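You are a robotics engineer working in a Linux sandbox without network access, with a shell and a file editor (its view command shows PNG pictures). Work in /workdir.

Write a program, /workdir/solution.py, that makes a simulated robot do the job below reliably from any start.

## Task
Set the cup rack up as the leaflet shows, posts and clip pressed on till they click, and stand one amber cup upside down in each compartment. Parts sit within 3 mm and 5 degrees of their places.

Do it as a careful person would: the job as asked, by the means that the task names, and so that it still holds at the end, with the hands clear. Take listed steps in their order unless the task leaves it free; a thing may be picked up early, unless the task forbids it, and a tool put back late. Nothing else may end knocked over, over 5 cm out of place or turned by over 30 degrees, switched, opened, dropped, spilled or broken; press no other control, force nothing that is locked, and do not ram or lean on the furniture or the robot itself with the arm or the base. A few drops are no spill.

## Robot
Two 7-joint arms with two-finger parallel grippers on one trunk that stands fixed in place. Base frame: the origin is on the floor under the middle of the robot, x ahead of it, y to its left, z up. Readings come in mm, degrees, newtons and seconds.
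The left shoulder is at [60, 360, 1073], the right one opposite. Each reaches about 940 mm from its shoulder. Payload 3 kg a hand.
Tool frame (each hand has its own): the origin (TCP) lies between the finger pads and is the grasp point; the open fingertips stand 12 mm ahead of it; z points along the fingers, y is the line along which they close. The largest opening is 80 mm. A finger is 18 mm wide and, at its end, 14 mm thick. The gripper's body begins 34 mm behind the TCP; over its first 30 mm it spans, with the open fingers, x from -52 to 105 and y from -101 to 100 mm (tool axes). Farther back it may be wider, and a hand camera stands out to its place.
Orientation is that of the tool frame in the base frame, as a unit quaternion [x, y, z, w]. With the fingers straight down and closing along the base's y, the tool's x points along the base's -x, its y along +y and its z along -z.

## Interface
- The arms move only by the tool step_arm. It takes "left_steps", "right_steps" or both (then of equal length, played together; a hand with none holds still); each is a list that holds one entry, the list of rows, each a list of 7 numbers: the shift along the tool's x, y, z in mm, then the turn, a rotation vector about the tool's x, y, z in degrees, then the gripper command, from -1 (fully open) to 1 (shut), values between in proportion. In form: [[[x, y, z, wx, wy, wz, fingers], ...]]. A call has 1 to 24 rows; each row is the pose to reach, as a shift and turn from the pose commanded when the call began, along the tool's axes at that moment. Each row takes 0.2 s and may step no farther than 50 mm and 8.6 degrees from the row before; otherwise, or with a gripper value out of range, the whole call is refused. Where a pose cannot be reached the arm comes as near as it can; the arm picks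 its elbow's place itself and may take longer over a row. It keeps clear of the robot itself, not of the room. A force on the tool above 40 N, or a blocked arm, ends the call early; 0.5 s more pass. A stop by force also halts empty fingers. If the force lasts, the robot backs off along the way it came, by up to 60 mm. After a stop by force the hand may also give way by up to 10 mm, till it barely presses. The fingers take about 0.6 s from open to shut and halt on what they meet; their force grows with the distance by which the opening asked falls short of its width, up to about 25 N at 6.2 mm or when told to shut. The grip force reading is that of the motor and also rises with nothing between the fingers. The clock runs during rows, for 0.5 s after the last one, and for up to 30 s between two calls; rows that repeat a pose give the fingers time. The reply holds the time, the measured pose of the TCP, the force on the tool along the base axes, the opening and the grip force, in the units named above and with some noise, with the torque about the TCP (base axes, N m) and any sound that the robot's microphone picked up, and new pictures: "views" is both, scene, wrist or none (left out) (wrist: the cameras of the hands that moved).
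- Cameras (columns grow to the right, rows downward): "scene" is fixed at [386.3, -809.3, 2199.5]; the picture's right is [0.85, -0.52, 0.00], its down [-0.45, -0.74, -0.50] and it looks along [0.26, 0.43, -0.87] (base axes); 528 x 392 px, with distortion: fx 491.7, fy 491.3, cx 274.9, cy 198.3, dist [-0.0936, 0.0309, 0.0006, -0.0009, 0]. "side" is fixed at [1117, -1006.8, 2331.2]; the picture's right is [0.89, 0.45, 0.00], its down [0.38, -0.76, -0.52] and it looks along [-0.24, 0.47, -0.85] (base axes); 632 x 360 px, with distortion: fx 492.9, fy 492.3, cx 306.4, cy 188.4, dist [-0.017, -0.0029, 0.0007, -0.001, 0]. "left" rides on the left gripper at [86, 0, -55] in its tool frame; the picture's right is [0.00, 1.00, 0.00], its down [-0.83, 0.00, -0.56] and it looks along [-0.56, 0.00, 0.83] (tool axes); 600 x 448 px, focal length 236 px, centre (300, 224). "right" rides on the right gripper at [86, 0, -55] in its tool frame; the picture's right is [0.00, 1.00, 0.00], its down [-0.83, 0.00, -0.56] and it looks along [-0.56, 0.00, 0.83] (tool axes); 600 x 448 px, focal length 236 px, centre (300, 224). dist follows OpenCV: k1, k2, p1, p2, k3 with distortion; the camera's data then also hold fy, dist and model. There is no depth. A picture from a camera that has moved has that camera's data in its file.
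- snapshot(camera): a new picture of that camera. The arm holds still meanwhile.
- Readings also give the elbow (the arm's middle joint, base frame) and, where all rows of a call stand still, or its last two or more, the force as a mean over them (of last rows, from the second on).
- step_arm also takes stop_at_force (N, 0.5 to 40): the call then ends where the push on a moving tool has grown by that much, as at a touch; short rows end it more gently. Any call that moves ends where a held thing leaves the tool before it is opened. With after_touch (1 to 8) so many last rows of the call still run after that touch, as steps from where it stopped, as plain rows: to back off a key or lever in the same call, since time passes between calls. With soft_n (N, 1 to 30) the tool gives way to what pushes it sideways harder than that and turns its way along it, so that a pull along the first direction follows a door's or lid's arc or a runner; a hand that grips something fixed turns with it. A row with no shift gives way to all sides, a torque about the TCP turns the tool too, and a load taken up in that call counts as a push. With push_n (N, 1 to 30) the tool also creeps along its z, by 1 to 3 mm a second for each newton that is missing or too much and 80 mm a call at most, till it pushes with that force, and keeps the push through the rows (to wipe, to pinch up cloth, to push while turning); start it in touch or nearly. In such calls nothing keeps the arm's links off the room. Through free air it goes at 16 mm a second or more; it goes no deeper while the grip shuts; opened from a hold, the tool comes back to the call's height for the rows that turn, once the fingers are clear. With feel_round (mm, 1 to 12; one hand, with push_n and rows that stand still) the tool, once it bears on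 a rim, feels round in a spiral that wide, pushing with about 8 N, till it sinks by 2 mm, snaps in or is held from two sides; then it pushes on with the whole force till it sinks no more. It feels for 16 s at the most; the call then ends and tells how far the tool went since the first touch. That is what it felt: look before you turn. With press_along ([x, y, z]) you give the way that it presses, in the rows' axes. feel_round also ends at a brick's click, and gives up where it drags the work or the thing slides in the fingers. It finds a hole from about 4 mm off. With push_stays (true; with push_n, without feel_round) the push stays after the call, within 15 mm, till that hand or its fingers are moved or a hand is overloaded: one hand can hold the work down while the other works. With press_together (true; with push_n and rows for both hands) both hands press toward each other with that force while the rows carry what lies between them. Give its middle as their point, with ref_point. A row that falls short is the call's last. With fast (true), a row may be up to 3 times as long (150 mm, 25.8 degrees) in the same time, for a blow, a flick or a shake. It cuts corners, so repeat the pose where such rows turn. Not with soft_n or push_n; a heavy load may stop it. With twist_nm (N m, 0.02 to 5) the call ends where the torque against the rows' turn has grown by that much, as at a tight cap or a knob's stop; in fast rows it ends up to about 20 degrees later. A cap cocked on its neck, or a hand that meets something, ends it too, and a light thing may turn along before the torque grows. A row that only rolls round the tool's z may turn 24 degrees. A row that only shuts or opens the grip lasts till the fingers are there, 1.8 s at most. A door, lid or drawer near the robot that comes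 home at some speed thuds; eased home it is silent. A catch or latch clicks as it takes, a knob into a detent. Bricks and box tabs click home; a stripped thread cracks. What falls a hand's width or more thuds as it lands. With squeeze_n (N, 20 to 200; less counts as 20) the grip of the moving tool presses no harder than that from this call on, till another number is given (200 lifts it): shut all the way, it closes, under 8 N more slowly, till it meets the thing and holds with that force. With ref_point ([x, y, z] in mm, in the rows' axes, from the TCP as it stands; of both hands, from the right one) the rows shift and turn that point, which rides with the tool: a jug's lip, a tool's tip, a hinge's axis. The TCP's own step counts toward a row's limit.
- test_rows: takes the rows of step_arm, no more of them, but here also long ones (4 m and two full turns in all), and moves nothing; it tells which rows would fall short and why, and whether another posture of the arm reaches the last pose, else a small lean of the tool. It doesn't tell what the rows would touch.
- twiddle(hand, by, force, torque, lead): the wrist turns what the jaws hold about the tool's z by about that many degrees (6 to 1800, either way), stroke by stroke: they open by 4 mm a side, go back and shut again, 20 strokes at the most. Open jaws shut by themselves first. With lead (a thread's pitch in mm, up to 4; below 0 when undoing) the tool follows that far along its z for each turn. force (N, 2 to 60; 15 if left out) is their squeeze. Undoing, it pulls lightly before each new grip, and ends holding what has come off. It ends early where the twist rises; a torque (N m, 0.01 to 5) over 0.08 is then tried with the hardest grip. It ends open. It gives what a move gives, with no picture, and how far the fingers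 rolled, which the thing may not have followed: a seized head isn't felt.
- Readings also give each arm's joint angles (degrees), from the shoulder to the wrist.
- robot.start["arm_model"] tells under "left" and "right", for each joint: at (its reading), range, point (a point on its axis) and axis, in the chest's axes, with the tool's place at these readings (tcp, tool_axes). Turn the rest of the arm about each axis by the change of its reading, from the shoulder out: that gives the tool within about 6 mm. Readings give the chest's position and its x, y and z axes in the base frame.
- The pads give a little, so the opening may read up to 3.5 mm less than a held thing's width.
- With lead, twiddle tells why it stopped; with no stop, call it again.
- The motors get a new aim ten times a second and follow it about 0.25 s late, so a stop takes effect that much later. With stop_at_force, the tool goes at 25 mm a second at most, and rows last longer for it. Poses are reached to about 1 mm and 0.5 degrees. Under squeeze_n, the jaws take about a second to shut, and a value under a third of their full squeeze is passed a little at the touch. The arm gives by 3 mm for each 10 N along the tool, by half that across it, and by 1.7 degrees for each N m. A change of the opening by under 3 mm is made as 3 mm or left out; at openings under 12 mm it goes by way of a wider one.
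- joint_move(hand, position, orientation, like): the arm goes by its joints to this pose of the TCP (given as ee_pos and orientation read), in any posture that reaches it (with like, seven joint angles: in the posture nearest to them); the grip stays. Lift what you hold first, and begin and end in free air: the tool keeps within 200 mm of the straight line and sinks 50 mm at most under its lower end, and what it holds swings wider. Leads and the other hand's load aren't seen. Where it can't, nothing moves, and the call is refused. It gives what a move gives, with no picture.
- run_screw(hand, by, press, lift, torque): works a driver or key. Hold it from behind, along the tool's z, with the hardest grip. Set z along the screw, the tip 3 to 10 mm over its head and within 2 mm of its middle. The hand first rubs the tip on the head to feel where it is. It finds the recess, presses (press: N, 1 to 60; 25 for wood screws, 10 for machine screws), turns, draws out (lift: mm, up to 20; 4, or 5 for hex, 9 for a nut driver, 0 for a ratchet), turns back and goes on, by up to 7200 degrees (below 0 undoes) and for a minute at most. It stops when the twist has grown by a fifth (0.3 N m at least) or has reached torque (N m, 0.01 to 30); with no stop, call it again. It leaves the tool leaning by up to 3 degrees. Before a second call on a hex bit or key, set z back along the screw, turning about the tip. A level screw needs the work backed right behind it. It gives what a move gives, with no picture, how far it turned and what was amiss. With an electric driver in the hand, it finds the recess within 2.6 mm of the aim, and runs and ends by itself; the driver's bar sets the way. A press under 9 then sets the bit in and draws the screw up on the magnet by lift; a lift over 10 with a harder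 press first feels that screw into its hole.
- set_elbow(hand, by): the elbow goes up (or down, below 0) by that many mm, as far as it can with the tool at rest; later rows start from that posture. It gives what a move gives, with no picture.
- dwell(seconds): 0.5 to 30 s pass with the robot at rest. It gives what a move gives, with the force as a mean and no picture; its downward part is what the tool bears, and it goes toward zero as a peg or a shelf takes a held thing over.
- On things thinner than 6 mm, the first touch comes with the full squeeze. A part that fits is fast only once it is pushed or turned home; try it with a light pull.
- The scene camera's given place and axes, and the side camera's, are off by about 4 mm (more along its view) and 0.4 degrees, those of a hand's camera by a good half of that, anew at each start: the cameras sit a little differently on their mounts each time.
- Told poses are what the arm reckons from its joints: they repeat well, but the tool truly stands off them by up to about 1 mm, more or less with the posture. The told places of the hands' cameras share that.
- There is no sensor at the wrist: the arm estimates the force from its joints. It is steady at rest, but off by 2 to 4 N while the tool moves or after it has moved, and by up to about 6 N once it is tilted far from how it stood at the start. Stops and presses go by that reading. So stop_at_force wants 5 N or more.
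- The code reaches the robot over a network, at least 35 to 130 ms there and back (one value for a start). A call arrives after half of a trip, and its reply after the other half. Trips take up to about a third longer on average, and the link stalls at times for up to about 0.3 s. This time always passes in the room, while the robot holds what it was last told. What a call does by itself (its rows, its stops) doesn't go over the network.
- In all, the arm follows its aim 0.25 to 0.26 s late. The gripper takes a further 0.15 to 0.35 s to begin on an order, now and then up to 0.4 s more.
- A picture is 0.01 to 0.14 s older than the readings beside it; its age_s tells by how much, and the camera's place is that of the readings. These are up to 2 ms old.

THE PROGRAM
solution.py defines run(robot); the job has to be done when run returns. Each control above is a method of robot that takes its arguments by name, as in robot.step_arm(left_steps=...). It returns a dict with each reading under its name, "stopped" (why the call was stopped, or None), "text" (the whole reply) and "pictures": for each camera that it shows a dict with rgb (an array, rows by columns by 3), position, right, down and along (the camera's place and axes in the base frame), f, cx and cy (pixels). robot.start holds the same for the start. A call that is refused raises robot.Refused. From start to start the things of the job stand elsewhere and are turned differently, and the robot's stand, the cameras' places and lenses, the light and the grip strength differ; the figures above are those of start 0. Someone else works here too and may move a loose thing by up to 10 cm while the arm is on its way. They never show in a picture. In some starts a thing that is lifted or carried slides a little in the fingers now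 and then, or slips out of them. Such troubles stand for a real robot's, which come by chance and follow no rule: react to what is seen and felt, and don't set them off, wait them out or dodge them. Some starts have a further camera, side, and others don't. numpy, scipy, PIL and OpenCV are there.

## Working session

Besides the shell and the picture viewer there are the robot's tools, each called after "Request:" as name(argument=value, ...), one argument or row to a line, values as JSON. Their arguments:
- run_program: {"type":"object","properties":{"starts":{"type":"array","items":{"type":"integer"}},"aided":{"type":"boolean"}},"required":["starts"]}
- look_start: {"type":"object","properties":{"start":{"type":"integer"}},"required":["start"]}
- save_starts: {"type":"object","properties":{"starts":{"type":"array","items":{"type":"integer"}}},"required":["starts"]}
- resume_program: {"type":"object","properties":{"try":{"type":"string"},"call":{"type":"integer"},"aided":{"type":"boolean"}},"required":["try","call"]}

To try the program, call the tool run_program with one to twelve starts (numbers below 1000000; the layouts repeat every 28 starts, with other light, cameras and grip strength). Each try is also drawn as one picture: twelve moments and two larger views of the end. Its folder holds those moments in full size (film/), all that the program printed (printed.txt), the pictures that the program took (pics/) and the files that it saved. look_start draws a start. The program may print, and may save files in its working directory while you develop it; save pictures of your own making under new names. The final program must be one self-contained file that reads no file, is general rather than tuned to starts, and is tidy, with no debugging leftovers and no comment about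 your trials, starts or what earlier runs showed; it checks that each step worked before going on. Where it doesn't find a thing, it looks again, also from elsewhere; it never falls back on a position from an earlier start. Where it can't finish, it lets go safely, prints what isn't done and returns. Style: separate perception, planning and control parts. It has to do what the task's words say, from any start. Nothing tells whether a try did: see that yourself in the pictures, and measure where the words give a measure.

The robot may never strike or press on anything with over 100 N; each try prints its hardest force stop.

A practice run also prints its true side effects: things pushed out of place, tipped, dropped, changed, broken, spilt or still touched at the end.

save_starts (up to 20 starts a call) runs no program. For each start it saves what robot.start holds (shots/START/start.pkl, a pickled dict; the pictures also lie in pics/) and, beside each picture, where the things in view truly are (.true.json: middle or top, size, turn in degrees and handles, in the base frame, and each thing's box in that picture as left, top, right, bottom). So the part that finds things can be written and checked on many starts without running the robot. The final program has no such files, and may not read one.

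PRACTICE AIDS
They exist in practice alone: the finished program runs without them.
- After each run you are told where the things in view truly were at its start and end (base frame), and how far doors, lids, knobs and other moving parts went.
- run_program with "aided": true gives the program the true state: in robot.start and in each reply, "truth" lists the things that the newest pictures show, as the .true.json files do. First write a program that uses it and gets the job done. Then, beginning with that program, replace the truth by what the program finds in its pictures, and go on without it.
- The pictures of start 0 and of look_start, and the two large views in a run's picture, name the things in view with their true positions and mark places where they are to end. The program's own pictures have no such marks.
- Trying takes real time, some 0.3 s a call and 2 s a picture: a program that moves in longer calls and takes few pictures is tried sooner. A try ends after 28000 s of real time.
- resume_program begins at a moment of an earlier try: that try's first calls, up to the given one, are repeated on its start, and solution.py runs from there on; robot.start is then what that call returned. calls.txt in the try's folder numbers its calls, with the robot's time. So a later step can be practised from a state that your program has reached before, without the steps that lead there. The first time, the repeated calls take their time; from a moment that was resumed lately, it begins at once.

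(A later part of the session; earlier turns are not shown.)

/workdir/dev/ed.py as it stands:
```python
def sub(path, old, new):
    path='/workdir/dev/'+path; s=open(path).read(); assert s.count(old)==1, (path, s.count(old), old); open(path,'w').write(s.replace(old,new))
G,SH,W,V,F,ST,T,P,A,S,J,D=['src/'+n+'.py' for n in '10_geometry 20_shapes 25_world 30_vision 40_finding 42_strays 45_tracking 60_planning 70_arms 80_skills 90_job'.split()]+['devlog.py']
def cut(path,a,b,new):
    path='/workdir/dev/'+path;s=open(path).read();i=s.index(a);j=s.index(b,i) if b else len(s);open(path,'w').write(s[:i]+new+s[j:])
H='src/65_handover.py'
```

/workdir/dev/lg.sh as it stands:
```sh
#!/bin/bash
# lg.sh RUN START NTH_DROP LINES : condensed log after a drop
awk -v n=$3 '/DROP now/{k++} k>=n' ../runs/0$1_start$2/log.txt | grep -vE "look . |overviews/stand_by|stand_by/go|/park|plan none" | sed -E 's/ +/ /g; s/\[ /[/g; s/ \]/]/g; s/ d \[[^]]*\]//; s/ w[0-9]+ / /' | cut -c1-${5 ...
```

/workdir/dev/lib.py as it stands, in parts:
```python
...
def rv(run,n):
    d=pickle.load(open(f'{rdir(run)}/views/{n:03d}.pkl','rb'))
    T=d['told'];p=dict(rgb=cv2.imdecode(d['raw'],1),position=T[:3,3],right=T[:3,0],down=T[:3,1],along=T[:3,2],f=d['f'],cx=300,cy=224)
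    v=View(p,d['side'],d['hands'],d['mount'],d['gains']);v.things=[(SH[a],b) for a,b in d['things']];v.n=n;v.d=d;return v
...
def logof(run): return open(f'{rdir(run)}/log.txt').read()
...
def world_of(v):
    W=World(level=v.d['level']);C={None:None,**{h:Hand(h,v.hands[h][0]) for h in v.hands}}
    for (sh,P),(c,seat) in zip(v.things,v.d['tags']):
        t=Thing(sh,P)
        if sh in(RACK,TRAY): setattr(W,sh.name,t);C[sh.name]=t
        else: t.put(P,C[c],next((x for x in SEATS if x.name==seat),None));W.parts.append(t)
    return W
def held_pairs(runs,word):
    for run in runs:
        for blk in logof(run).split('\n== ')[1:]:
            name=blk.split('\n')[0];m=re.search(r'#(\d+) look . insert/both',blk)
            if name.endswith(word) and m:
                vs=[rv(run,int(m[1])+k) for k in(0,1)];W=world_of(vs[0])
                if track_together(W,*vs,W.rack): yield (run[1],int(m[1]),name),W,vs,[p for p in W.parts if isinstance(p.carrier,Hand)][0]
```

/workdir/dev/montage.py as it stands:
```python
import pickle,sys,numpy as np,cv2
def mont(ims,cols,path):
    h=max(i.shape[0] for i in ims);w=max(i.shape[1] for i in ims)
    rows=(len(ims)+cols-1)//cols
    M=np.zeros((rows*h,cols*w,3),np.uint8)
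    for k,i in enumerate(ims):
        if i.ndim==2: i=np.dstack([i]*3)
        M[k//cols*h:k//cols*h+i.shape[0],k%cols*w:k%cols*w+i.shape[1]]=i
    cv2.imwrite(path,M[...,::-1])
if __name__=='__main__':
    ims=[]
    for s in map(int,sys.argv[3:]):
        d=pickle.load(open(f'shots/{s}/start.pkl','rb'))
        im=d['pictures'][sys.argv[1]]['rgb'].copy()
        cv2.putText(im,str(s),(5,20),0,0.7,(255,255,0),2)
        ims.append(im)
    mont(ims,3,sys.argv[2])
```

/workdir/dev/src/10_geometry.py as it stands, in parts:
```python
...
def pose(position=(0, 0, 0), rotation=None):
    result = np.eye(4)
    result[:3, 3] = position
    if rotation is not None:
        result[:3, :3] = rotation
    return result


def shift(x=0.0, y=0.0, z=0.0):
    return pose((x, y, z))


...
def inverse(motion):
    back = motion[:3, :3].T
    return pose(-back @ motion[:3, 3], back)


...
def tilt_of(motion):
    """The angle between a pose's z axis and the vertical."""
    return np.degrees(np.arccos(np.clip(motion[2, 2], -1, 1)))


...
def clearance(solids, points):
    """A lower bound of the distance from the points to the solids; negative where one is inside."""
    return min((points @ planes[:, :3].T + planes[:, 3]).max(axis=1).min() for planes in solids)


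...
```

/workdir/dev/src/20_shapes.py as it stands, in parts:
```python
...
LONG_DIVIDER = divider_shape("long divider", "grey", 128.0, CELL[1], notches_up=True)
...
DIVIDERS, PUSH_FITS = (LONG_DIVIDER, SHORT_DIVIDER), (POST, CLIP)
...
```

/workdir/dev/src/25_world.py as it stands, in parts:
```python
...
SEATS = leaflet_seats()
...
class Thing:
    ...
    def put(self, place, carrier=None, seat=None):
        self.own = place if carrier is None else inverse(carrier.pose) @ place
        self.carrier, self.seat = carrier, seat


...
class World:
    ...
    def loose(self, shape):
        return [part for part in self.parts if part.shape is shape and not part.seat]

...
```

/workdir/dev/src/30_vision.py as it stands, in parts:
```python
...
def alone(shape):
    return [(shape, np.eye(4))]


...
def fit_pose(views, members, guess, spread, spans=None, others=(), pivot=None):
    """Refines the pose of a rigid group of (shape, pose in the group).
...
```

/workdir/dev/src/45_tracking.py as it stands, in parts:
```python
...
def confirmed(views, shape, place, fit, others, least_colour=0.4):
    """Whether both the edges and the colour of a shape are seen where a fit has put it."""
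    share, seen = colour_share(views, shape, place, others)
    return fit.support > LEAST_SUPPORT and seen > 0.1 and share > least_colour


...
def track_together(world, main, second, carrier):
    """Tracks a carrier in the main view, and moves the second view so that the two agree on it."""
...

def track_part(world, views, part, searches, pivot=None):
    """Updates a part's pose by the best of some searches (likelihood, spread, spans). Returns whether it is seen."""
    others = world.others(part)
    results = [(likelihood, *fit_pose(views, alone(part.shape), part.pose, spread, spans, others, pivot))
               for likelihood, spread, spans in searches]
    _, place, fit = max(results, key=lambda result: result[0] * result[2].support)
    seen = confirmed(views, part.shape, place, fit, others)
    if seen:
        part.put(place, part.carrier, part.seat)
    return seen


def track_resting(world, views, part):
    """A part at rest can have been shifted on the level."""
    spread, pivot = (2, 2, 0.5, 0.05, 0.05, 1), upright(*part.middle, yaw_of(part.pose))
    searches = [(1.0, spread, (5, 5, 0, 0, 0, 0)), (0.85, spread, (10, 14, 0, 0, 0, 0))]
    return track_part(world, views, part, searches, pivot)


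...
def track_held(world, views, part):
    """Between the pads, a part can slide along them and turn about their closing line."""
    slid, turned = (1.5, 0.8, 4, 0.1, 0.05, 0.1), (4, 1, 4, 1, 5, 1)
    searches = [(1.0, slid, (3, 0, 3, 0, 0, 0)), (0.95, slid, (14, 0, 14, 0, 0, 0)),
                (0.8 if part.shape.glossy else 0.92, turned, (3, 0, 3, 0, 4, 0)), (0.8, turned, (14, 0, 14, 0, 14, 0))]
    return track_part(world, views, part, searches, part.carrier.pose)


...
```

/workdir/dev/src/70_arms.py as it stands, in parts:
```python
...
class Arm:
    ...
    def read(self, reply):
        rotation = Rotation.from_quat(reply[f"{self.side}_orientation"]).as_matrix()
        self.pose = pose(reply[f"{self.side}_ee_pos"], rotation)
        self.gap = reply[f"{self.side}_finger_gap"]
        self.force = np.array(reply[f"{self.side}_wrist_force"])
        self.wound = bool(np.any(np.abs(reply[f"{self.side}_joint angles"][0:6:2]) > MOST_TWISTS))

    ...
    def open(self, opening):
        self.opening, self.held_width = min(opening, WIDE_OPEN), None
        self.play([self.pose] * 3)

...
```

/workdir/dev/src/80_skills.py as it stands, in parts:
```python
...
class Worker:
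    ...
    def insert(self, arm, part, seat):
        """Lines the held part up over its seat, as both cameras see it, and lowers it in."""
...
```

Request:
run_program(
  starts=[36,37,38,39,40,41],
  aided=true,
)

```text
start 36: the program ran to its end; ended at 840 s after 431 calls; force stops 0; side effects: none; picture: runs/015_start36/film.png
truly, at the start (base frame, mm): cup rack middle [801.0, -123.0, 771.0], turned -86.0 degrees; long divider middle [743.0, 185.0, 770.0], turned -92.0 degrees; long divider middle [791.0, 184.0, 770.0], turned -92.0 degrees; short divider middle [839.0, 182.0, 770.0], turned -92.0 degrees; short divider middle [887.0, 180.0, 770.0], turned -92.0 degrees; amber cup middle [855.0, -336.0, 796.0], turned -90.0 degrees; amber cup middle [855.0, -420.0, 796.0], turned -90.0 degrees; amber cup middle [855.0, -504.0, 796.0], turned -90.0 degrees; amber cup middle [775.0, -336.0, 796.0], turned -90.0 degrees; amber cup middle [775.0, -420.0, 796.0], turned -90.0 degrees; amber cup middle [775.0, -504.0, 796.0], turned -90.0 degrees; amber cup middle [695.0, -336.0, 796.0], turned -90.0 degrees; amber cup middle [695.0, -420.0, 796.0], turned -90.0 degrees; amber cup middle [695.0, -504.0, 796.0], turned -90.0 degrees; stacking post middle [685.0, 299.0, 778.0], turned -92.0 degrees; stacking post middle [683.0, 249.0, 778.0], turned -92.0 degrees
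truly, at the end (base frame, mm): cup rack middle [800.0, -122.0, 771.0], turned -90.0 degrees; long divider middle [836.0, -122.0, 768.0], turned -90.0 degrees; long divider middle [742.0, -75.0, 782.0], turned -90.0 degrees; short divider middle [837.0, 177.0, 770.0], turned -94.0 degrees; short divider middle [885.0, 175.0, 770.0], turned -94.0 degrees; amber cup middle [855.0, -336.0, 796.0], turned -90.0 degrees; amber cup middle [855.0, -420.0, 796.0], turned -90.0 degrees; amber cup middle [855.0, -504.0, 796.0], turned -90.0 degrees; amber cup middle [775.0, -336.0, 796.0], turned -90.0 degrees; amber cup middle [775.0, -420.0, 796.0], turned -90.0 degrees; amber cup middle [775.0, -504.0, 796.0], turned -90.0 degrees; amber cup middle [695.0, -336.0, 796.0], turned -90.0 degrees; amber cup middle [695.0, -420.0, 796.0], turned -90.0 degrees; amber cup middle [695.0, -504.0, 796.0], turned -90.0 degrees; stacking post middle [686.0, 300.0, 778.0], turned -94.0 degrees; stacking post middle [683.0, 250.0, 778.0], turned -94.0 degrees
near long divider: the left arm fell short
near long divider: the long divider does not go in
near long divider: the long divider does not go in
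right short divider: the short divider does not go in
right short divider: the short divider does not go in
right short divider: the short divider does not go in
right short divider: the short divider does not go in
right short divider: the short divider does not go in
right short divider: the short divider does not go in
left short divider: the short divider does not go in
left short divider: the short divider does not go in
left short divider: the short divider does not go in
left short divider: the short divider does not go in
left short divider: the short divider does not go in
left short divider: the short divider does not go in
Not done: right short divider; left short divider; far right post; far left post; near left post; near right post; clip; far left cup; far middle cup; far right cup; middle left cup; middle middle cup; middle right cup; near left cup; near middle cup; near right cup
calls 431 wall 1387

start 37: the program ran to its end; ended at 1253 s after 606 calls; force stops 0; side effects: none; picture: runs/015_start37/film.png
truly, at the start (base frame, mm): cup rack middle [813.0, -128.0, 771.0], turned -83.0 degrees; long divider middle [731.0, 194.0, 770.0], turned -80.0 degrees; long divider middle [778.0, 203.0, 770.0], turned -80.0 degrees; short divider middle [826.0, 211.0, 770.0], turned -80.0 degrees; short divider middle [873.0, 219.0, 770.0], turned -80.0 degrees; amber cup middle [855.0, -336.0, 796.0], turned -90.0 degrees; amber cup middle [855.0, -420.0, 796.0], turned -90.0 degrees; amber cup middle [855.0, -504.0, 796.0], turned -90.0 degrees; amber cup middle [775.0, -336.0, 796.0], turned -90.0 degrees; amber cup middle [775.0, -420.0, 796.0], turned -90.0 degrees; amber cup middle [775.0, -504.0, 796.0], turned -90.0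 degrees; amber cup middle [695.0, -336.0, 796.0], turned -90.0 degrees; amber cup middle [695.0, -420.0, 796.0], turned -90.0 degrees; amber cup middle [695.0, -504.0, 796.0], turned -90.0 degrees; stacking post middle [651.0, 294.0, 778.0], turned -80.0 degrees; stacking post middle [659.0, 245.0, 778.0], turned -80.0 degrees
truly, at the end (base frame, mm): cup rack middle [818.0, -99.0, 775.0], turned -94.0 degrees; long divider middle [791.0, -130.0, 783.0], turned -100.0 degrees; long divider middle [854.0, -102.0, 772.0], turned -94.0 degrees; short divider middle [844.0, -192.0, 797.0], turned -134.0 degrees; short divider middle [874.0, 180.0, 770.0], turned -91.0 degrees; amber cup middle [855.0, -336.0, 796.0], turned -90.0 degrees; amber cup middle [855.0, -420.0, 796.0], turned -90.0 degrees; amber cup middle [855.0, -504.0, 796.0], turned -90.0 degrees; amber cup middle [775.0, -336.0, 796.0], turned -90.0 degrees; amber cup middle [775.0, -420.0, 796.0], turned -90.0 degrees; amber cup middle [775.0, -504.0, 796.0], turned -90.0 degrees; amber cup middle [695.0, -336.0, 796.0], turned -90.0 degrees; amber cup middle [695.0, -420.0, 796.0], turned -90.0 degrees; amber cup middle [695.0, -504.0, 796.0], turned -90.0 degrees; stacking post middle [669.0, 295.0, 778.0], turned -91.0 degrees; stacking post middle [668.0, 245.0, 778.0], turned -92.0 degrees
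far long divider: the load slipped in the left hand
far long divider: the long divider is not seen in the hand
far long divider: the long divider does not go in
right short divider: the load slipped in the left hand
right short divider: the short divider does not go in
right short divider: the short divider does not go in
right short divider: the short divider does not go in
right short divider: the short divider does not go in
right short divider: the short divider does not go in
left short divider: the short divider does not go in
left short divider: the short divider does not go in
left short divider: the short divider does not go in
left short divider: the short divider does not go in
left short divider: the short divider is not seen in the hand
left short divider: the short divider is not seen in the hand
sliding the tray back: the tray did not follow the hand
sliding the rack back: there is no room to push the rack
sliding the rack back: there is no room to push the rack
sliding the rack back: there is no room to push the rack
sliding the rack back: there is no room to push the rack
sliding the rack back: there is no room to push the rack
sliding the rack back: there is no room to push the rack
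Not done: sliding the rack back; right short divider; left short divider; far right post; far left post; near left post; near right post; clip; far left cup; far middle cup; far right cup; middle left cup; middle middle cup; middle right cup; near left cup; near middle cup; near right cup
calls 606 wall 1803

start 38: the program ran to its end; ended at 499 s after 241 calls; force stops 0; side effects: cup rack post on the floor; picture: runs/015_start38/film.png
truly, at the start (base frame, mm): cup rack middle [792.0, -129.0, 771.0], turned -98.0 degrees; long divider middle [732.0, 181.0, 770.0], turned -89.0 degrees; long divider middle [780.0, 181.0, 770.0], turned -89.0 degrees; short divider middle [828.0, 182.0, 770.0], turned -89.0 degrees; short divider middle [876.0, 183.0, 770.0], turned -89.0 degrees; amber cup middle [857.0, -341.0, 796.0], turned -91.0 degrees; amber cup middle [856.0, -425.0, 796.0], turned -91.0 degrees; amber cup middle [855.0, -509.0, 796.0], turned -91.0 degrees; amber cup middle [777.0, -339.0, 796.0], turned -91.0 degrees; amber cup middle [776.0, -423.0, 796.0], turned -91.0 degrees; amber cup middle [775.0, -507.0, 796.0], turned -91.0 degrees; amber cup middle [697.0, -338.0, 796.0], turned -91.0 degrees; amber cup middle [696.0, -422.0, 796.0], turned -91.0 degrees; amber cup middle [695.0, -506.0, 796.0], turned -91.0 degrees; stacking post middle [669.0, 292.0, 778.0], turned -89.0 degrees; stacking post middle [670.0, 242.0, 778.0], turned -89.0 degrees
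truly, at the end (base frame, mm): cup rack middle [789.0, -122.0, 771.0], turned -90.0 degrees; long divider middle [825.0, -122.0, 768.0], turned -90.0 degrees; long divider middle [753.0, -122.0, 768.0], turned -90.0 degrees; short divider middle [789.0, -166.0, 768.0], turned 180.0 degrees; short divider middle [789.0, -80.0, 768.0], turned 0.0 degrees; amber cup middle [857.0, -341.0, 796.0], turned -91.0 degrees; amber cup middle [856.0, -425.0, 796.0], turned -91.0 degrees; amber cup middle [855.0, -509.0, 796.0], turned -91.0 degrees; amber cup middle [777.0, -339.0, 796.0], turned -91.0 degrees; amber cup middle [776.0, -423.0, 796.0], turned -91.0 degrees; amber cup middle [775.0, -507.0, 796.0], turned -91.0 degrees; amber cup middle [697.0, -338.0, 796.0], turned -91.0 degrees; amber cup middle [696.0, -422.0, 796.0], turned -91.0 degrees; amber cup middle [695.0, -506.0, 796.0], turned -91.0 degrees; stacking post middle [386.0, -164.0, 9.0], turned -36.0 degrees; stacking post middle [685.0, 3.0, 821.0], turned -75.0 degrees
near right post: the load slipped in the left hand
near right post: no post is in sight and within reach
near right post: no post is in sight and within reach
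near right post: no post is in sight and within reach
near right post: no post is in sight and within reach
near right post: no post is in sight and within reach
Not done: near right post; clip; far left cup; far middle cup; far right cup; middle left cup; middle middle cup; middle right cup; near left cup; near middle cup; near right cup
calls 241 wall 665

start 39: the program ran to its end; ended at 1083 s after 513 calls; force stops 0; side effects: none; picture: runs/015_start39/film.png
truly, at the start (base frame, mm): cup rack middle [795.0, -126.0, 771.0], turned -91.0 degrees; long divider middle [731.0, 215.0, 770.0], turned -83.0 degrees; long divider middle [779.0, 220.0, 770.0], turned -83.0 degrees; short divider middle [827.0, 226.0, 770.0], turned -83.0 degrees; short divider middle [874.0, 231.0, 770.0], turned -83.0 degrees; amber cup middle [855.0, -336.0, 796.0], turned -90.0 degrees; amber cup middle [855.0, -420.0, 796.0], turned -90.0 degrees; amber cup middle [855.0, -504.0, 796.0], turned -90.0 degrees; amber cup middle [775.0, -336.0, 796.0], turned -90.0 degrees; amber cup middle [775.0, -420.0, 796.0], turned -90.0 degrees; amber cup middle [775.0, -504.0, 796.0], turned -90.0 degrees; amber cup middle [695.0, -336.0, 796.0], turned -90.0 degrees; amber cup middle [695.0, -420.0, 796.0], turned -90.0 degrees; amber cup middle [695.0, -504.0, 796.0], turned -90.0 degrees; stacking post middle [657.0, 319.0, 778.0], turned -83.0 degrees; stacking post middle [663.0, 269.0, 778.0], turned -83.0 degrees
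truly, at the end (base frame, mm): cup rack middle [793.0, -122.0, 771.0], turned -90.0 degrees; long divider middle [830.0, -122.0, 768.0], turned -90.0 degrees; long divider middle [757.0, -122.0, 768.0], turned -90.0 degrees; short divider middle [794.0, -166.0, 768.0], turned -180.0 degrees; short divider middle [794.0, -79.0, 768.0], turned 0.0 degrees; amber cup middle [720.0, -36.0, 792.0], turned -60.0 degrees; amber cup middle [720.0, -122.0, 792.0], turned -172.0 degrees; amber cup middle [720.0, -209.0, 792.0], turned -60.0 degrees; amber cup middle [865.0, -36.0, 792.0], turned -101.0 degrees; amber cup middle [868.0, -209.0, 792.0], turned -25.0 degrees; amber cup middle [793.0, -209.0, 792.0], turned -105.0 degrees; amber cup middle [867.0, -122.0, 792.0], turned -90.0 degrees; amber cup middle [793.0, -35.0, 792.0], turned -29.0 degrees; amber cup middle [794.0, -121.0, 792.0], turned -45.0 degrees; stacking post middle [689.0, -247.0, 821.0], turned -135.0 degrees; stacking post middle [688.0, 3.0, 821.0], turned -90.0 degrees
near long divider: the load slipped in the left hand
near left post: the load slipped in the left hand
clip: the load slipped in the left hand
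far middle cup: the load slipped in the right hand
middle left cup: the load slipped in the right hand
near middle cup: the load slipped in the right hand
looking again: the left arm fell short
near middle cup: the cup is not where it was
The rack is set up and filled.
calls 513 wall 1357

start 40: the program ran to its end; ended at 869 s after 429 calls; force stops 0; side effects: none; picture: runs/015_start40/film.png
truly, at the start (base frame, mm): cup rack middle [762.0, -115.0, 771.0], turned -87.0 degrees; long divider middle [750.0, 207.0, 770.0], turned -95.0 degrees; long divider middle [798.0, 203.0, 770.0], turned -95.0 degrees; short divider middle [846.0, 198.0, 770.0], turned -95.0 degrees; short divider middle [893.0, 194.0, 770.0], turned -95.0 degrees; amber cup middle [855.0, -336.0, 796.0], turned -90.0 degrees; amber cup middle [855.0, -420.0, 796.0], turned -90.0 degrees; amber cup middle [855.0, -504.0, 796.0], turned -90.0 degrees; amber cup middle [775.0, -336.0, 796.0], turned -90.0 degrees; amber cup middle [775.0, -420.0, 796.0], turned -90.0 degrees; amber cup middle [775.0, -504.0, 796.0], turned -90.0 degrees; amber cup middle [695.0, -336.0, 796.0], turned -90.0 degrees; amber cup middle [695.0, -420.0, 796.0], turned -90.0 degrees; amber cup middle [695.0, -504.0, 796.0], turned -90.0 degrees; stacking post middle [699.0, 325.0, 778.0], turned -95.0 degrees; stacking post middle [694.0, 275.0, 778.0], turned -95.0 degrees
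truly, at the end (base frame, mm): cup rack middle [762.0, -123.0, 771.0], turned -90.0 degrees; long divider middle [712.0, -179.0, 783.0], turned -91.0 degrees; long divider middle [798.0, -123.0, 768.0], turned -90.0 degrees; short divider middle [719.0, -602.0, 762.0], turned -150.0 degrees; short divider middle [892.0, 187.0, 770.0], turned -98.0 degrees; amber cup middle [855.0, -336.0, 796.0], turned -90.0 degrees; amber cup middle [855.0, -420.0, 796.0], turned -90.0 degrees; amber cup middle [855.0, -504.0, 796.0], turned -90.0 degrees; amber cup middle [775.0, -336.0, 796.0], turned -90.0 degrees; amber cup middle [775.0, -420.0, 796.0], turned -90.0 degrees; amber cup middle [775.0, -504.0, 796.0], turned -90.0 degrees; amber cup middle [695.0, -336.0, 796.0], turned -90.0 degrees; amber cup middle [695.0, -420.0, 796.0], turned -90.0 degrees; amber cup middle [695.0, -504.0, 796.0], turned -90.0 degrees; stacking post middle [703.0, 326.0, 778.0], turned -98.0 degrees; stacking post middle [696.0, 276.0, 778.0], turned -98.0 degrees
near long divider: the load slipped in the left hand
near long divider: the long divider does not go in
right short divider: the short divider does not go in
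right short divider: the short divider does not go in
right short divider: the short divider does not go in
right short divider: the short divider does not go in
right short divider: the short divider does not go in
right short divider: the load slipped in the left hand
left short divider: the short divider does not go in
left short divider: the short divider does not go in
left short divider: the short divider does not go in
left short divider: the short divider does not go in
left short divider: the short divider does not go in
left short divider: the short divider does not go in
Not done: right short divider; left short divider; far right post; far left post; near left post; near right post; clip; far left cup; far middle cup; far right cup; middle left cup; middle middle cup; middle right cup; near left cup; near middle cup; near right cup
calls 429 wall 1309

start 41: the program ran to its end; ended at 1317 s after 593 calls; force stops 0; side effects: none; picture: runs/015_start41/film.png
truly, at the start (base frame, mm): cup rack middle [789.0, -124.0, 771.0], turned -98.0 degrees; long divider middle [755.0, 187.0, 770.0], turned -92.0 degrees; long divider middle [803.0, 185.0, 770.0], turned -92.0 degrees; short divider middle [851.0, 184.0, 770.0], turned -92.0 degrees; short divider middle [899.0, 182.0, 770.0], turned -92.0 degrees; amber cup middle [855.0, -336.0, 796.0], turned -90.0 degrees; amber cup middle [855.0, -420.0, 796.0], turned -90.0 degrees; amber cup middle [855.0, -504.0, 796.0], turned -90.0 degrees; amber cup middle [775.0, -336.0, 796.0], turned -90.0 degrees; amber cup middle [775.0, -420.0, 796.0], turned -90.0 degrees; amber cup middle [775.0, -504.0, 796.0], turned -90.0 degrees; amber cup middle [695.0, -336.0, 796.0], turned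 -90.0 degrees; amber cup middle [695.0, -420.0, 796.0], turned -90.0 degrees; amber cup middle [695.0, -504.0, 796.0], turned -90.0 degrees; stacking post middle [697.0, 301.0, 778.0], turned -92.0 degrees; stacking post middle [695.0, 251.0, 778.0], turned -92.0 degrees
truly, at the end (base frame, mm): cup rack middle [790.0, -123.0, 771.0], turned -90.0 degrees; long divider middle [826.0, -123.0, 768.0], turned -90.0 degrees; long divider middle [754.0, -123.0, 768.0], turned -90.0 degrees; short divider middle [790.0, -166.0, 768.0], turned -180.0 degrees; short divider middle [790.0, -80.0, 768.0], turned 0.0 degrees; amber cup middle [717.0, -208.0, 792.0], turned -12.0 degrees; amber cup middle [855.0, -420.0, 796.0], turned -90.0 degrees; amber cup middle [855.0, -504.0, 796.0], turned -90.0 degrees; amber cup middle [863.0, -37.0, 792.0], turned -90.0 degrees; amber cup middle [863.0, -209.0, 792.0], turned -1.0 degrees; amber cup middle [791.0, -208.0, 792.0], turned -105.0 degrees; amber cup middle [864.0, -123.0, 792.0], turned -90.0 degrees; amber cup middle [790.0, -36.0, 792.0], turned -30.0 degrees; amber cup middle [789.0, -123.0, 792.0], turned -45.0 degrees; stacking post middle [685.0, 2.0, 821.0], turned -120.0 degrees; stacking post middle [686.0, -248.0, 821.0], turned -129.0 degrees
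near left post: the load slipped in the left hand
near right post: no post is in sight and within reach
far right cup: the load slipped in the right hand
near left cup: the load slipped in the right hand
near left cup: the cup is not where it was
near left cup: the cup is not where it was
near left cup: the cup is not where it was
looking again: the left arm fell short
near left cup: the cup is not where it was
near left cup: the cup is not where it was
near middle cup: the cup is not where it was
near middle cup: the cup is not where it was
near middle cup: the cup is not where it was
near middle cup: the cup is not where it was
near middle cup: the right arm fell short
near middle cup: the arms are in each other's way
Not done: near left cup; near middle cup
calls 593 wall 1626
```

```bash
cd /workdir/runs; awk '/== near long divider/{k++} k>=1' 015_start36/log.txt | awk '/== right short/{exit} {print}' | grep -vE "look . |stand_by|/park|ok (cup|post|clip|short|tray|rack)|TEXT|back_off" | sed -E 's/ +/ /g; s/\[ /[/g; s/ \]/]/g; s/ w[0-9]+ / /' | cut -c1-250 | awk 'NR<14 || NR>36' | head -32; grep -B9 -m1 "== near long divider" 015_start36/log.txt | grep -E "plan|rise"; grep -m1 TEXT 015_start36/log.txt | grep -oE "(left)_(orientation|joint angles|elbow)[^]]*]"; grep -h "out of reach" 015_start{39,41}/log.txt | grep -v TEXT | sed -E 's/ +/ /g; s/hand out of.*can//' | cut -c1-200
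```

```text
== near long divider
DROP now
#55 t117 attempt/go L [680.7 -20.5 857.] g 3.1 F [-3.6 -0.2 -0.9] j 15 48 21 
TROUBLE the left arm fell short
== looking again
== near long divider
#62 t132 attempt/go L [656.9 -121.1 853.3] g 3.2 F [-1.9 -0.7 2.7] j 25 57 21 
 ok long divider [656.9 -117. 801.8] 0.2 d [1.2 -0.6 11.7 -0.6 2.9 -0.1] s 0.27 531 c 0.99 0.78
#66 t138 attempt/insert L [657.9 -121.5 863.5] g 3.2 F [-1.1 0. 0.9] j 23 55 23 
 ok long divider [657.9 -126.5 820.6] -0.3 d [-0.8 0.4 -8.2 0.2 -5.9 0.1] s 0.31 544 c 1.0 0.88
#69 t140 attempt/insert L [658.2 -119.9 856.3] g 3.2 F [-2.6 -0.2 0.8] j 26 58 20 
 ok long divider [657.8 -119.8 812.3] -0.2 d [1. -0.5 0.8 -0. 0. -0.1] s 0.37 510 c 1.0 0.78
#72 t145 insert/feel L [658.2 -120.5 806.5] g 3.1 F [-0.2 -0.1 1.2] j 28 64 18 18 (left hand): the force on the tool changed by as much as was asked
#108 t200 attempt/insert L [658.3 -110.3 911.] g 3.1 F [-0.2 -1.3 0.1] j 25 53 21 
 ok long divider [657.6 -119.8 814.] -0.2 d [1.5 0.3 -0.6 0. 0. 0.] s 0.21 645 c 0.94 1.0
#111 t205 insert/feel L [658.4 -110.8 840.3] g 3.1 F [-2. -0.4 0.1] j 26 58 20 
#112 t206 release/open L [658.4 -110.8 840.4] g 14.1 F [-2. -0.5 0.6] j 26 58 20 
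#113 t208 attempt/release L [658.5 -111.3 900.9] g 14.1 F [0. -3.2 -0.7] j 26 54 21 
 ok long divider [657.6 -120.2 747.3] 0.0 d [-0.2 0.2 0.2 -0. 0. 0.2] s 0.28 752 c 0.97 1.0
 sits near long divider [-0.2 0.2 0.2] [-0. 0. 0.2]
 plan left cost 9.12 lean 24.01 roll -71.01 -131.63 spare 39.56 33.06 cpu 0.41
#117 t214 take/go L [779.7 184.8 840.3] g 19.1 F [-1.6 -1.2 -1.] j 14 56 7 
#119 t218 lower_fingers/feel L [778.9 184.2 788.4] g 19.1 F [-1.6 -2.5 0.1] j 14 61 7 
#120 t220 grip/open L [778.9 184.3 788.4] g 3.3 F [-1.9 -3.9 -0.4] j 14 61 7 
#121 t221 fetch/rise L [779.3 184.2 813.4] g 3.3 F [-0.1 -4. -1.1] j 14 58 7 
#54 t113 w168 fetch/rise L [731.7 185.9 814.3] g 3.2 F [-0.1 -0.5 -1.9] j -2 46 19  
DROP planned near long divider 189.03
left_orientation: [0.713, 0.701, 0.003, 0.002]
left_joint angles: [15.2, 48.4, 21.5, 81.1, -20.1, 53.8, -49.1]
left_elbow: [329.0, 254.9, 1224.9]
#432 t888 w1112 stand_by/go L [ 560.4 -270.3 999.7] g 80.0 F [ 0.7 -0.9 -0.6] j 70 47 -24 left : row 12 (row 12: the arm would meet the other arm; short by 10.0 mm and 3.0 degrees)
#430 t913 w1122 stand_by/go L [ 536. -278.8 1013.1] g 79.9 F [ 2.3 -0.3 -0.7] j 85 52 -48 left : row 7 (row 7: the arm would meet the other arm; short by 21.0 mm and 6.0 degrees)
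#558 t1225 w1486 attempt/hand_over R [ 788.1 -221.3 998.1] g 64.9 F [-1.4 -1. 2.3] j -2 72 1 right : row 9 (row 9: the arm is stretched; short by 7.0 mm and 0.0 degrees)
```

```bash
cd /workdir/dev; cat > x.py <<E
from lib import *
held,seat=[],[]
for d in glob.glob('../runs/01[0135]_*'):
    L=open(d+'/log.txt').read().split('TROUBLE')[0]
    for b in L.split('\n== '):
        if b.split('\n')[0].endswith('long divider'):
            b=b.split('sits')[0];s=[float(x) for x in re.findall(r'ok long divider.* s (\S+)',b)];held+=s[:-1];seat+=s[-1:]
print(np.percentile(held,(0,5,25,50)),np.percentile(seat,(0,5,25,50)))
for s in (37,40,41):
    L=logof((15,s));print('--',s)
    L=L[L.rindex('DROP now'):] if s==41 else L[L.index('DROP now'):]
    ls=[re.sub(r' +',' ',re.sub(r' d \[.*?\]| w\d+| F \[.*','',l))[:140] for l in L.split('\n') if re.search('FOUND|rescue|TROUBLE|grip/open|insert/feel|hand_over/feel|look . \S*(hand_over|take)|release/open'+('|NO cup' if s==41 else '|(ok|NO) long'),l)]
    print(*ls[:12 if s==41 else 25],sep='\n')
E
python3 x.py
```

```text
[0.31 0.34 0.45 0.51] [0.34 0.37 0.44 0.47]
-- 37
TROUBLE the load slipped in the left hand
 ok long divider [681.8 187.8 749.7] 9.8 s 0.32 626 c 0.83 1.0
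 ok long divider [728. 194.9 745.5] 10.5 s 0.41 684 c 0.61 1.0
 ok long divider [683. 187.6 745.2] 9.9 s 0.31 568 c 0.73 1.0
#56 look L fetch/take
 ok long divider [681.4 187.8 748.7] 10.0 s 0.52 233 c 0.82 1.0
#58 t132 grip/open L [674.4 227.1 788.6] g 3.1
 ok long divider [ 731.6 -120. 812.6] 0.3 s 0.29 553 c 0.99 0.82
#64 t146 insert/feel L [731.1 -83. 795.4] g 3.1
 NO long divider [ 730.1 -121.1 819.9] -0.2 s 0.17 519 c 0.99 0.8
#70 t159 release/open L [674.8 226.8 796.5] g 14.4
TROUBLE the long divider is not seen in the hand
 ok long divider [684.3 187.4 748.9] 10.3 s 0.27 608 c 0.96 0.72
 ok long divider [727.3 194.4 747.2] 10.5 s 0.33 767 c 0.68 1.0
 ok long divider [684.9 187. 747.2] 10.5 s 0.34 772 c 0.84 1.0
#86 look L fetch/take
 ok long divider [683.6 188.1 749.2] 10.4 s 0.44 231 c 0.89 0.97
#88 t200 grip/open L [676.6 227.6 788.7] g 3.1
 ok long divider [ 731.6 -123.9 813.4] 0.1 s 0.29 529 c 1.0 0.85
#94 t214 insert/feel L [732.2 -79.3 796.9] g 3.1
 ok long divider [ 732.4 -124.1 822.9] 0.8 s 0.29 484 c 1.0 0.88
 ok long divider [ 730.5 -117.8 822.6] 0.2 s 0.28 467 c 1.0 0.82
 ok long divider [ 729. -117.4 822.6] 0.3 s 0.28 462 c 0.99 0.82
TROUBLE the long divider does not go in
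 ok long divider [ 658.8 -120.6 814.5] 0.6 s 0.3 462 c 0.98 0.8
-- 40
TROUBLE the load slipped in the left hand
 ok long divider [681.1 211.6 749.2] -5.4 s 0.49 421 c 0.94 0.93
 NO long divider [728.1 208.7 749.5] -6.5 s 0.02 437 c 0.01 0.88
 ok long divider [682.7 210.3 749.7] -5.6 s 0.36 584 c 0.76 1.0
#71 look L fetch/take
 ok long divider [682.8 211. 749.2] -5.5 s 0.7 216 c 0.89 0.9
#73 t157 grip/open L [683.2 210.9 789.3] g 3.5
 ok long divider [ 658.1 -123.4 813.4] 0.3 s 0.35 492 c 0.96 0.72
#79 t171 insert/feel L [ 660. -122.7 808.2] g 3.5
 ok long divider [ 659.1 -142.7 816.2] 0.5 s 0.32 546 c 0.95 0.9
 ok long divider [ 659.3 -123.9 813.2] 0.2 s 0.38 487 c 0.96 0.75
#86 t182 insert/feel L [ 659.5 -115.7 808.2] g 3.1
 ok long divider [ 659. -128.1 799. ] 0.3 s 0.29 560 c 0.98 0.85
TROUBLE the long divider does not go in
 ok long divider [ 660. -123.8 816.6] 0.6 s 0.22 544 c 0.95 0.85
#101 t208 insert/feel L [ 659.7 -111.7 807.9] g 3.1
 ok long divider [ 659.8 -123.4 809.4] 0.1 s 0.26 561 c 0.98 0.85
#105 t216 insert/feel L [ 659.4 -112.2 807.9] g 3.5
 ok long divider [ 659.3 -124.2 810. ] 0.1 s 0.26 582 c 0.98 0.88
#109 t225 insert/feel L [ 660. -112.6 807.8] g 3.1
#110 t227 release/open L [ 659.2 -112.2 807.8] g 14.3
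 ok long divider [ 658.6 -121.8 747.8] 0.4 s 0.23 632 c 1.0 1.0
#115 look L fetch/take
#117 t238 grip/open L [779.6 202.3 789.4] g 3.1
#123 t250 insert/feel L [ 694.8 -166.6 823.3] g 3.1
-- 41
TROUBLE the load slipped in the right hand
 NO cup [ 707. -329.6 753. ] 0.0 s 0.14 306 c 0.84 1.0
 NO cup [ 702.7 -325.2 754.9] -0.0 s 0.13 306 c 0.8 1.0
 NO cup [741.8 -83.5 745.2] 0.0 s 0.14 191 c 0.22 0.75
 NO cup [ 773.8 -410.7 748.7] -0.0 s 0.11 220 c 0.31 1.0
 NO cup [685.8 166.7 750.4] 0.0 s 0.1 291 c 0.94 1.0
 NO cup [653.6 8.1 757.8] -0.0 s 0.09 208 c 0.54 0.75
 NO cup [ 800.4 -374.9 747. ] 0.0 s 0.09 308 c 0.5 1.0
 NO cup [822.4 -25.1 745.5] 0.0 s 0.09 168 c 0.38 0.53
 NO cup [ 775.4 -350.7 747.9] 0.0 s 0.07 307 c 0.25 1.0
 NO cup [670.5 5.7 757. ] 0.0 s 0.07 196 c 0.68 0.75
 NO cup [711.8 135.8 748.1] 0.0 s 0.06 308 c 1.0 1.0/workdir/dev/x.py:12: SyntaxWarning: invalid escape sequence '\S'
  ls=[re.sub(r' +',' ',re.sub(r' d \[.*?\]| w\d+| F \[.*','',l))[:140] for l in L.split('\n') if re.search('FOUND|rescue|TROUBLE|grip/open|insert/feel|hand_over/feel|look . \S*(hand_over|take)|release/open'+('|NO cup' if s==41 else '|(ok|NO) long'),l)]
```

```bash
cd /workdir/dev; cat > /tmp/e.py <<'E'
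import sys;sys.path.insert(0,'/workdir/dev')
from ed import *
cut(T,'def track_part(','def track_resting','''def likeliest(results):
    """The best (pose, fit) of some (likelihood, pose, fit)."""
    return max(results, key=lambda result: result[0] * result[2].support)[1:]


def refit_lengthwise(views, shape, place, fit, others):
    """A divider's long edges fit as well where it is shifted along itself, so such shifts are tried, too."""
    results = [(1.0, place, fit)]
    for guess in (place @ shift(y=y) for y in range(-80, 81, 20)):
        found = fit_pose(views, alone(shape), guess, (1, 8, 8, 5, 0.5, 0.5), (0, 11, 16, 9, 0, 0), others)
        results.append((0.82 * min(1, found[1].edges / max(fit.edges, 1)), *found))
    return likeliest(results)


def track_part(world, views, part, searches, pivot=None):
    """Updates a part's pose by the best of some searches (likelihood, spread, spans). Returns whether it is seen."""
    others = world.others(part)
    place, fit = likeliest([(likelihood, *fit_pose(views, alone(part.shape), part.pose, spread, spans, others, pivot))
                            for likelihood, spread, spans in searches])
    if part.shape in DIVIDERS:
        place, fit = refit_lengthwise(views, part.shape, place, fit, others)
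    seen = confirmed(views, part.shape, place, fit, others)
    if seen:
        part.put(place, part.carrier, part.seat)
    return seen


''')
sub(T,"    return track_part(world, views, part, searches, part.carrier.pose)\n","""    seen = track_part(world, views, part, searches, part.carrier.pose)
    return seen and clearance(part.shape.solids, inverse(part.own)[None, :3, 3]) < 12
""")
E
python3 /tmp/e.py; cat > x.py <<'E'
from lib import *
import lib
_c=confirmed
def cf(*a): lib.last=a[3];return _c(*a)
lib.confirmed=cf
def tr(vs,p): return min([(round(np.linalg.norm(t['centre']-p.middle)),t['tilt']) for v in vs for t in v.d['truth'] if t['name']==p.shape.name] or [None])
def test(run,ns,f,pick):
    vs=[rv(run,n) for n in ns];W=world_of(vs[0]);p=pick(W)
    if f is not track_resting: track_together(W,*vs,W.rack)
    t=time.time();ok=f(W,vs,p);return f'{run[1]}/{ns[0]} {"ok" if ok else "NO"} {tr(vs,p)} t{tilt_of(p.pose):.0f} s{lib.last.support:.2f} {time.time()-t:.0f}s'
held=lambda W:[p for p in W.parts if isinstance(p.carrier,Hand)][0]
print(*[test((15,s),(n,n+1),track_held,held) for s,n in((36,64),(36,67),(36,70),(36,109),(37,62),(37,92),(40,77),(40,107))],sep=' | ')
print(*[test((15,s),(n,n+1),track_seated,lambda W:[p for p in W.parts if p.seat is SEATS[1]][0]) for s,n in((36,114),(40,111))],sep=' | ')
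print(*[test((15,s),(n,),track_resting,lambda W:min(W.loose(LONG_DIVIDER),key=lambda p:p.pose[0,3])) for s,n in((37,56),(40,71))],sep=' | ')
o=[]
for run in [(11,s) for s in (3,8,9,10,12,13,17)]:
    for tag,W,vs,p in held_pairs([run],'divider'): track_held(W,vs,p);o.append((tr(vs,p) or [-1])[0])
print(o)
E
python3 x.py; ./lg.sh 15 41 3 900 150 | grep -E "FOUND|rescue|TROUBLE|take/go" | head -12; grep -A3 "look . fetch/take" ../runs/015_start41/log.txt | grep -B2 "NO cup" | grep -v rack | head -5 | cut -c1-150
```

```text
36/64 ok (2, 3) t3 s0.47 2s | 36/67 ok (1, 6) t6 s0.48 2s | 36/70 ok (67, 1) t1 s0.37 2s | 36/109 NO (100, 0) t0 s0.21 1s | 37/62 ok (2, 0) t0 s0.51 2s | 37/92 ok (2, 0) t0 s0.49 2s | 40/77 ok (2, 0) t1 s0.49 2s | 40/107 NO (48, 15) t0 s0.26 1s
TROUBLE the load slipped in the right hand
#382 t802 take/go R [704.1 -322.2 879.] g 61.5 F [1.7 0.3 2.6] j 9 30 -6 
TROUBLE the cup is not where it was
#397 t835 take/go R [699.5 -332.7 883.9] g 61.5 F [-0.6 -0.2 3.] j 8 29 -6 
TROUBLE the cup is not where it was
#412 t870 take/go R [705.1 -336.7 880.5] g 61.5 F [-0.4 -1.8 1.7] j 10 30 -8 
TROUBLE the cup is not where it was
TROUBLE the left arm fell short
#444 t952 take/go R [712.5 -328.1 880.] g 61.5 F [-1.1 -0.1 2.3] j 8 31 -5 
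TROUBLE the cup is not where it was
#459 t986 take/go R [705.1 -335.5 881.1] g 61.5 F [-0.4 -0.3 0.9] j 8 30 -6 
TROUBLE the cup is not where it was
--
#383 look R fetch/take
    NO cup [ 707.6 -328.7  746.2] 0.0 d [ 3.1 -6.7  0.3  0.   0.   0. ] s 0.07 152 c 0.8 1.0
--
--Traceback (most recent call last):
  File "/workdir/dev/x.py", line 13, in <module>
    print(*[test((15,s),(n,n+1),track_seated,lambda W:[p for p in W.parts if p.seat is SEATS[1]][0]) for s,n in((36,114),(40,111))],sep=' | ')
            ~~~~^^^^^^^^^^^^^^^^^^^^^^^^^^^^^^^^^^^^^^^^^^^^^^^^^^^^^^^^^^^^^^^^^^^^^^^^^^^^^^^^^^^^
  File "/workdir/dev/x.py", line 8, in test
    vs=[rv(run,n) for n in ns];W=world_of(vs[0]);p=pick(W)
        ~~^^^^^^^
  File "/workdir/dev/lib.py", line 39, in rv
    d=pickle.load(open(f'{rdir(run)}/views/{n:03d}.pkl','rb'))
                  ~~~~^^^^^^^^^^^^^^^^^^^^^^^^^^^^^^^^^^^^^^^
FileNotFoundError: [Errno 2] No such file or directory: '/workdir/runs/015_start40/views/111.pkl'
```

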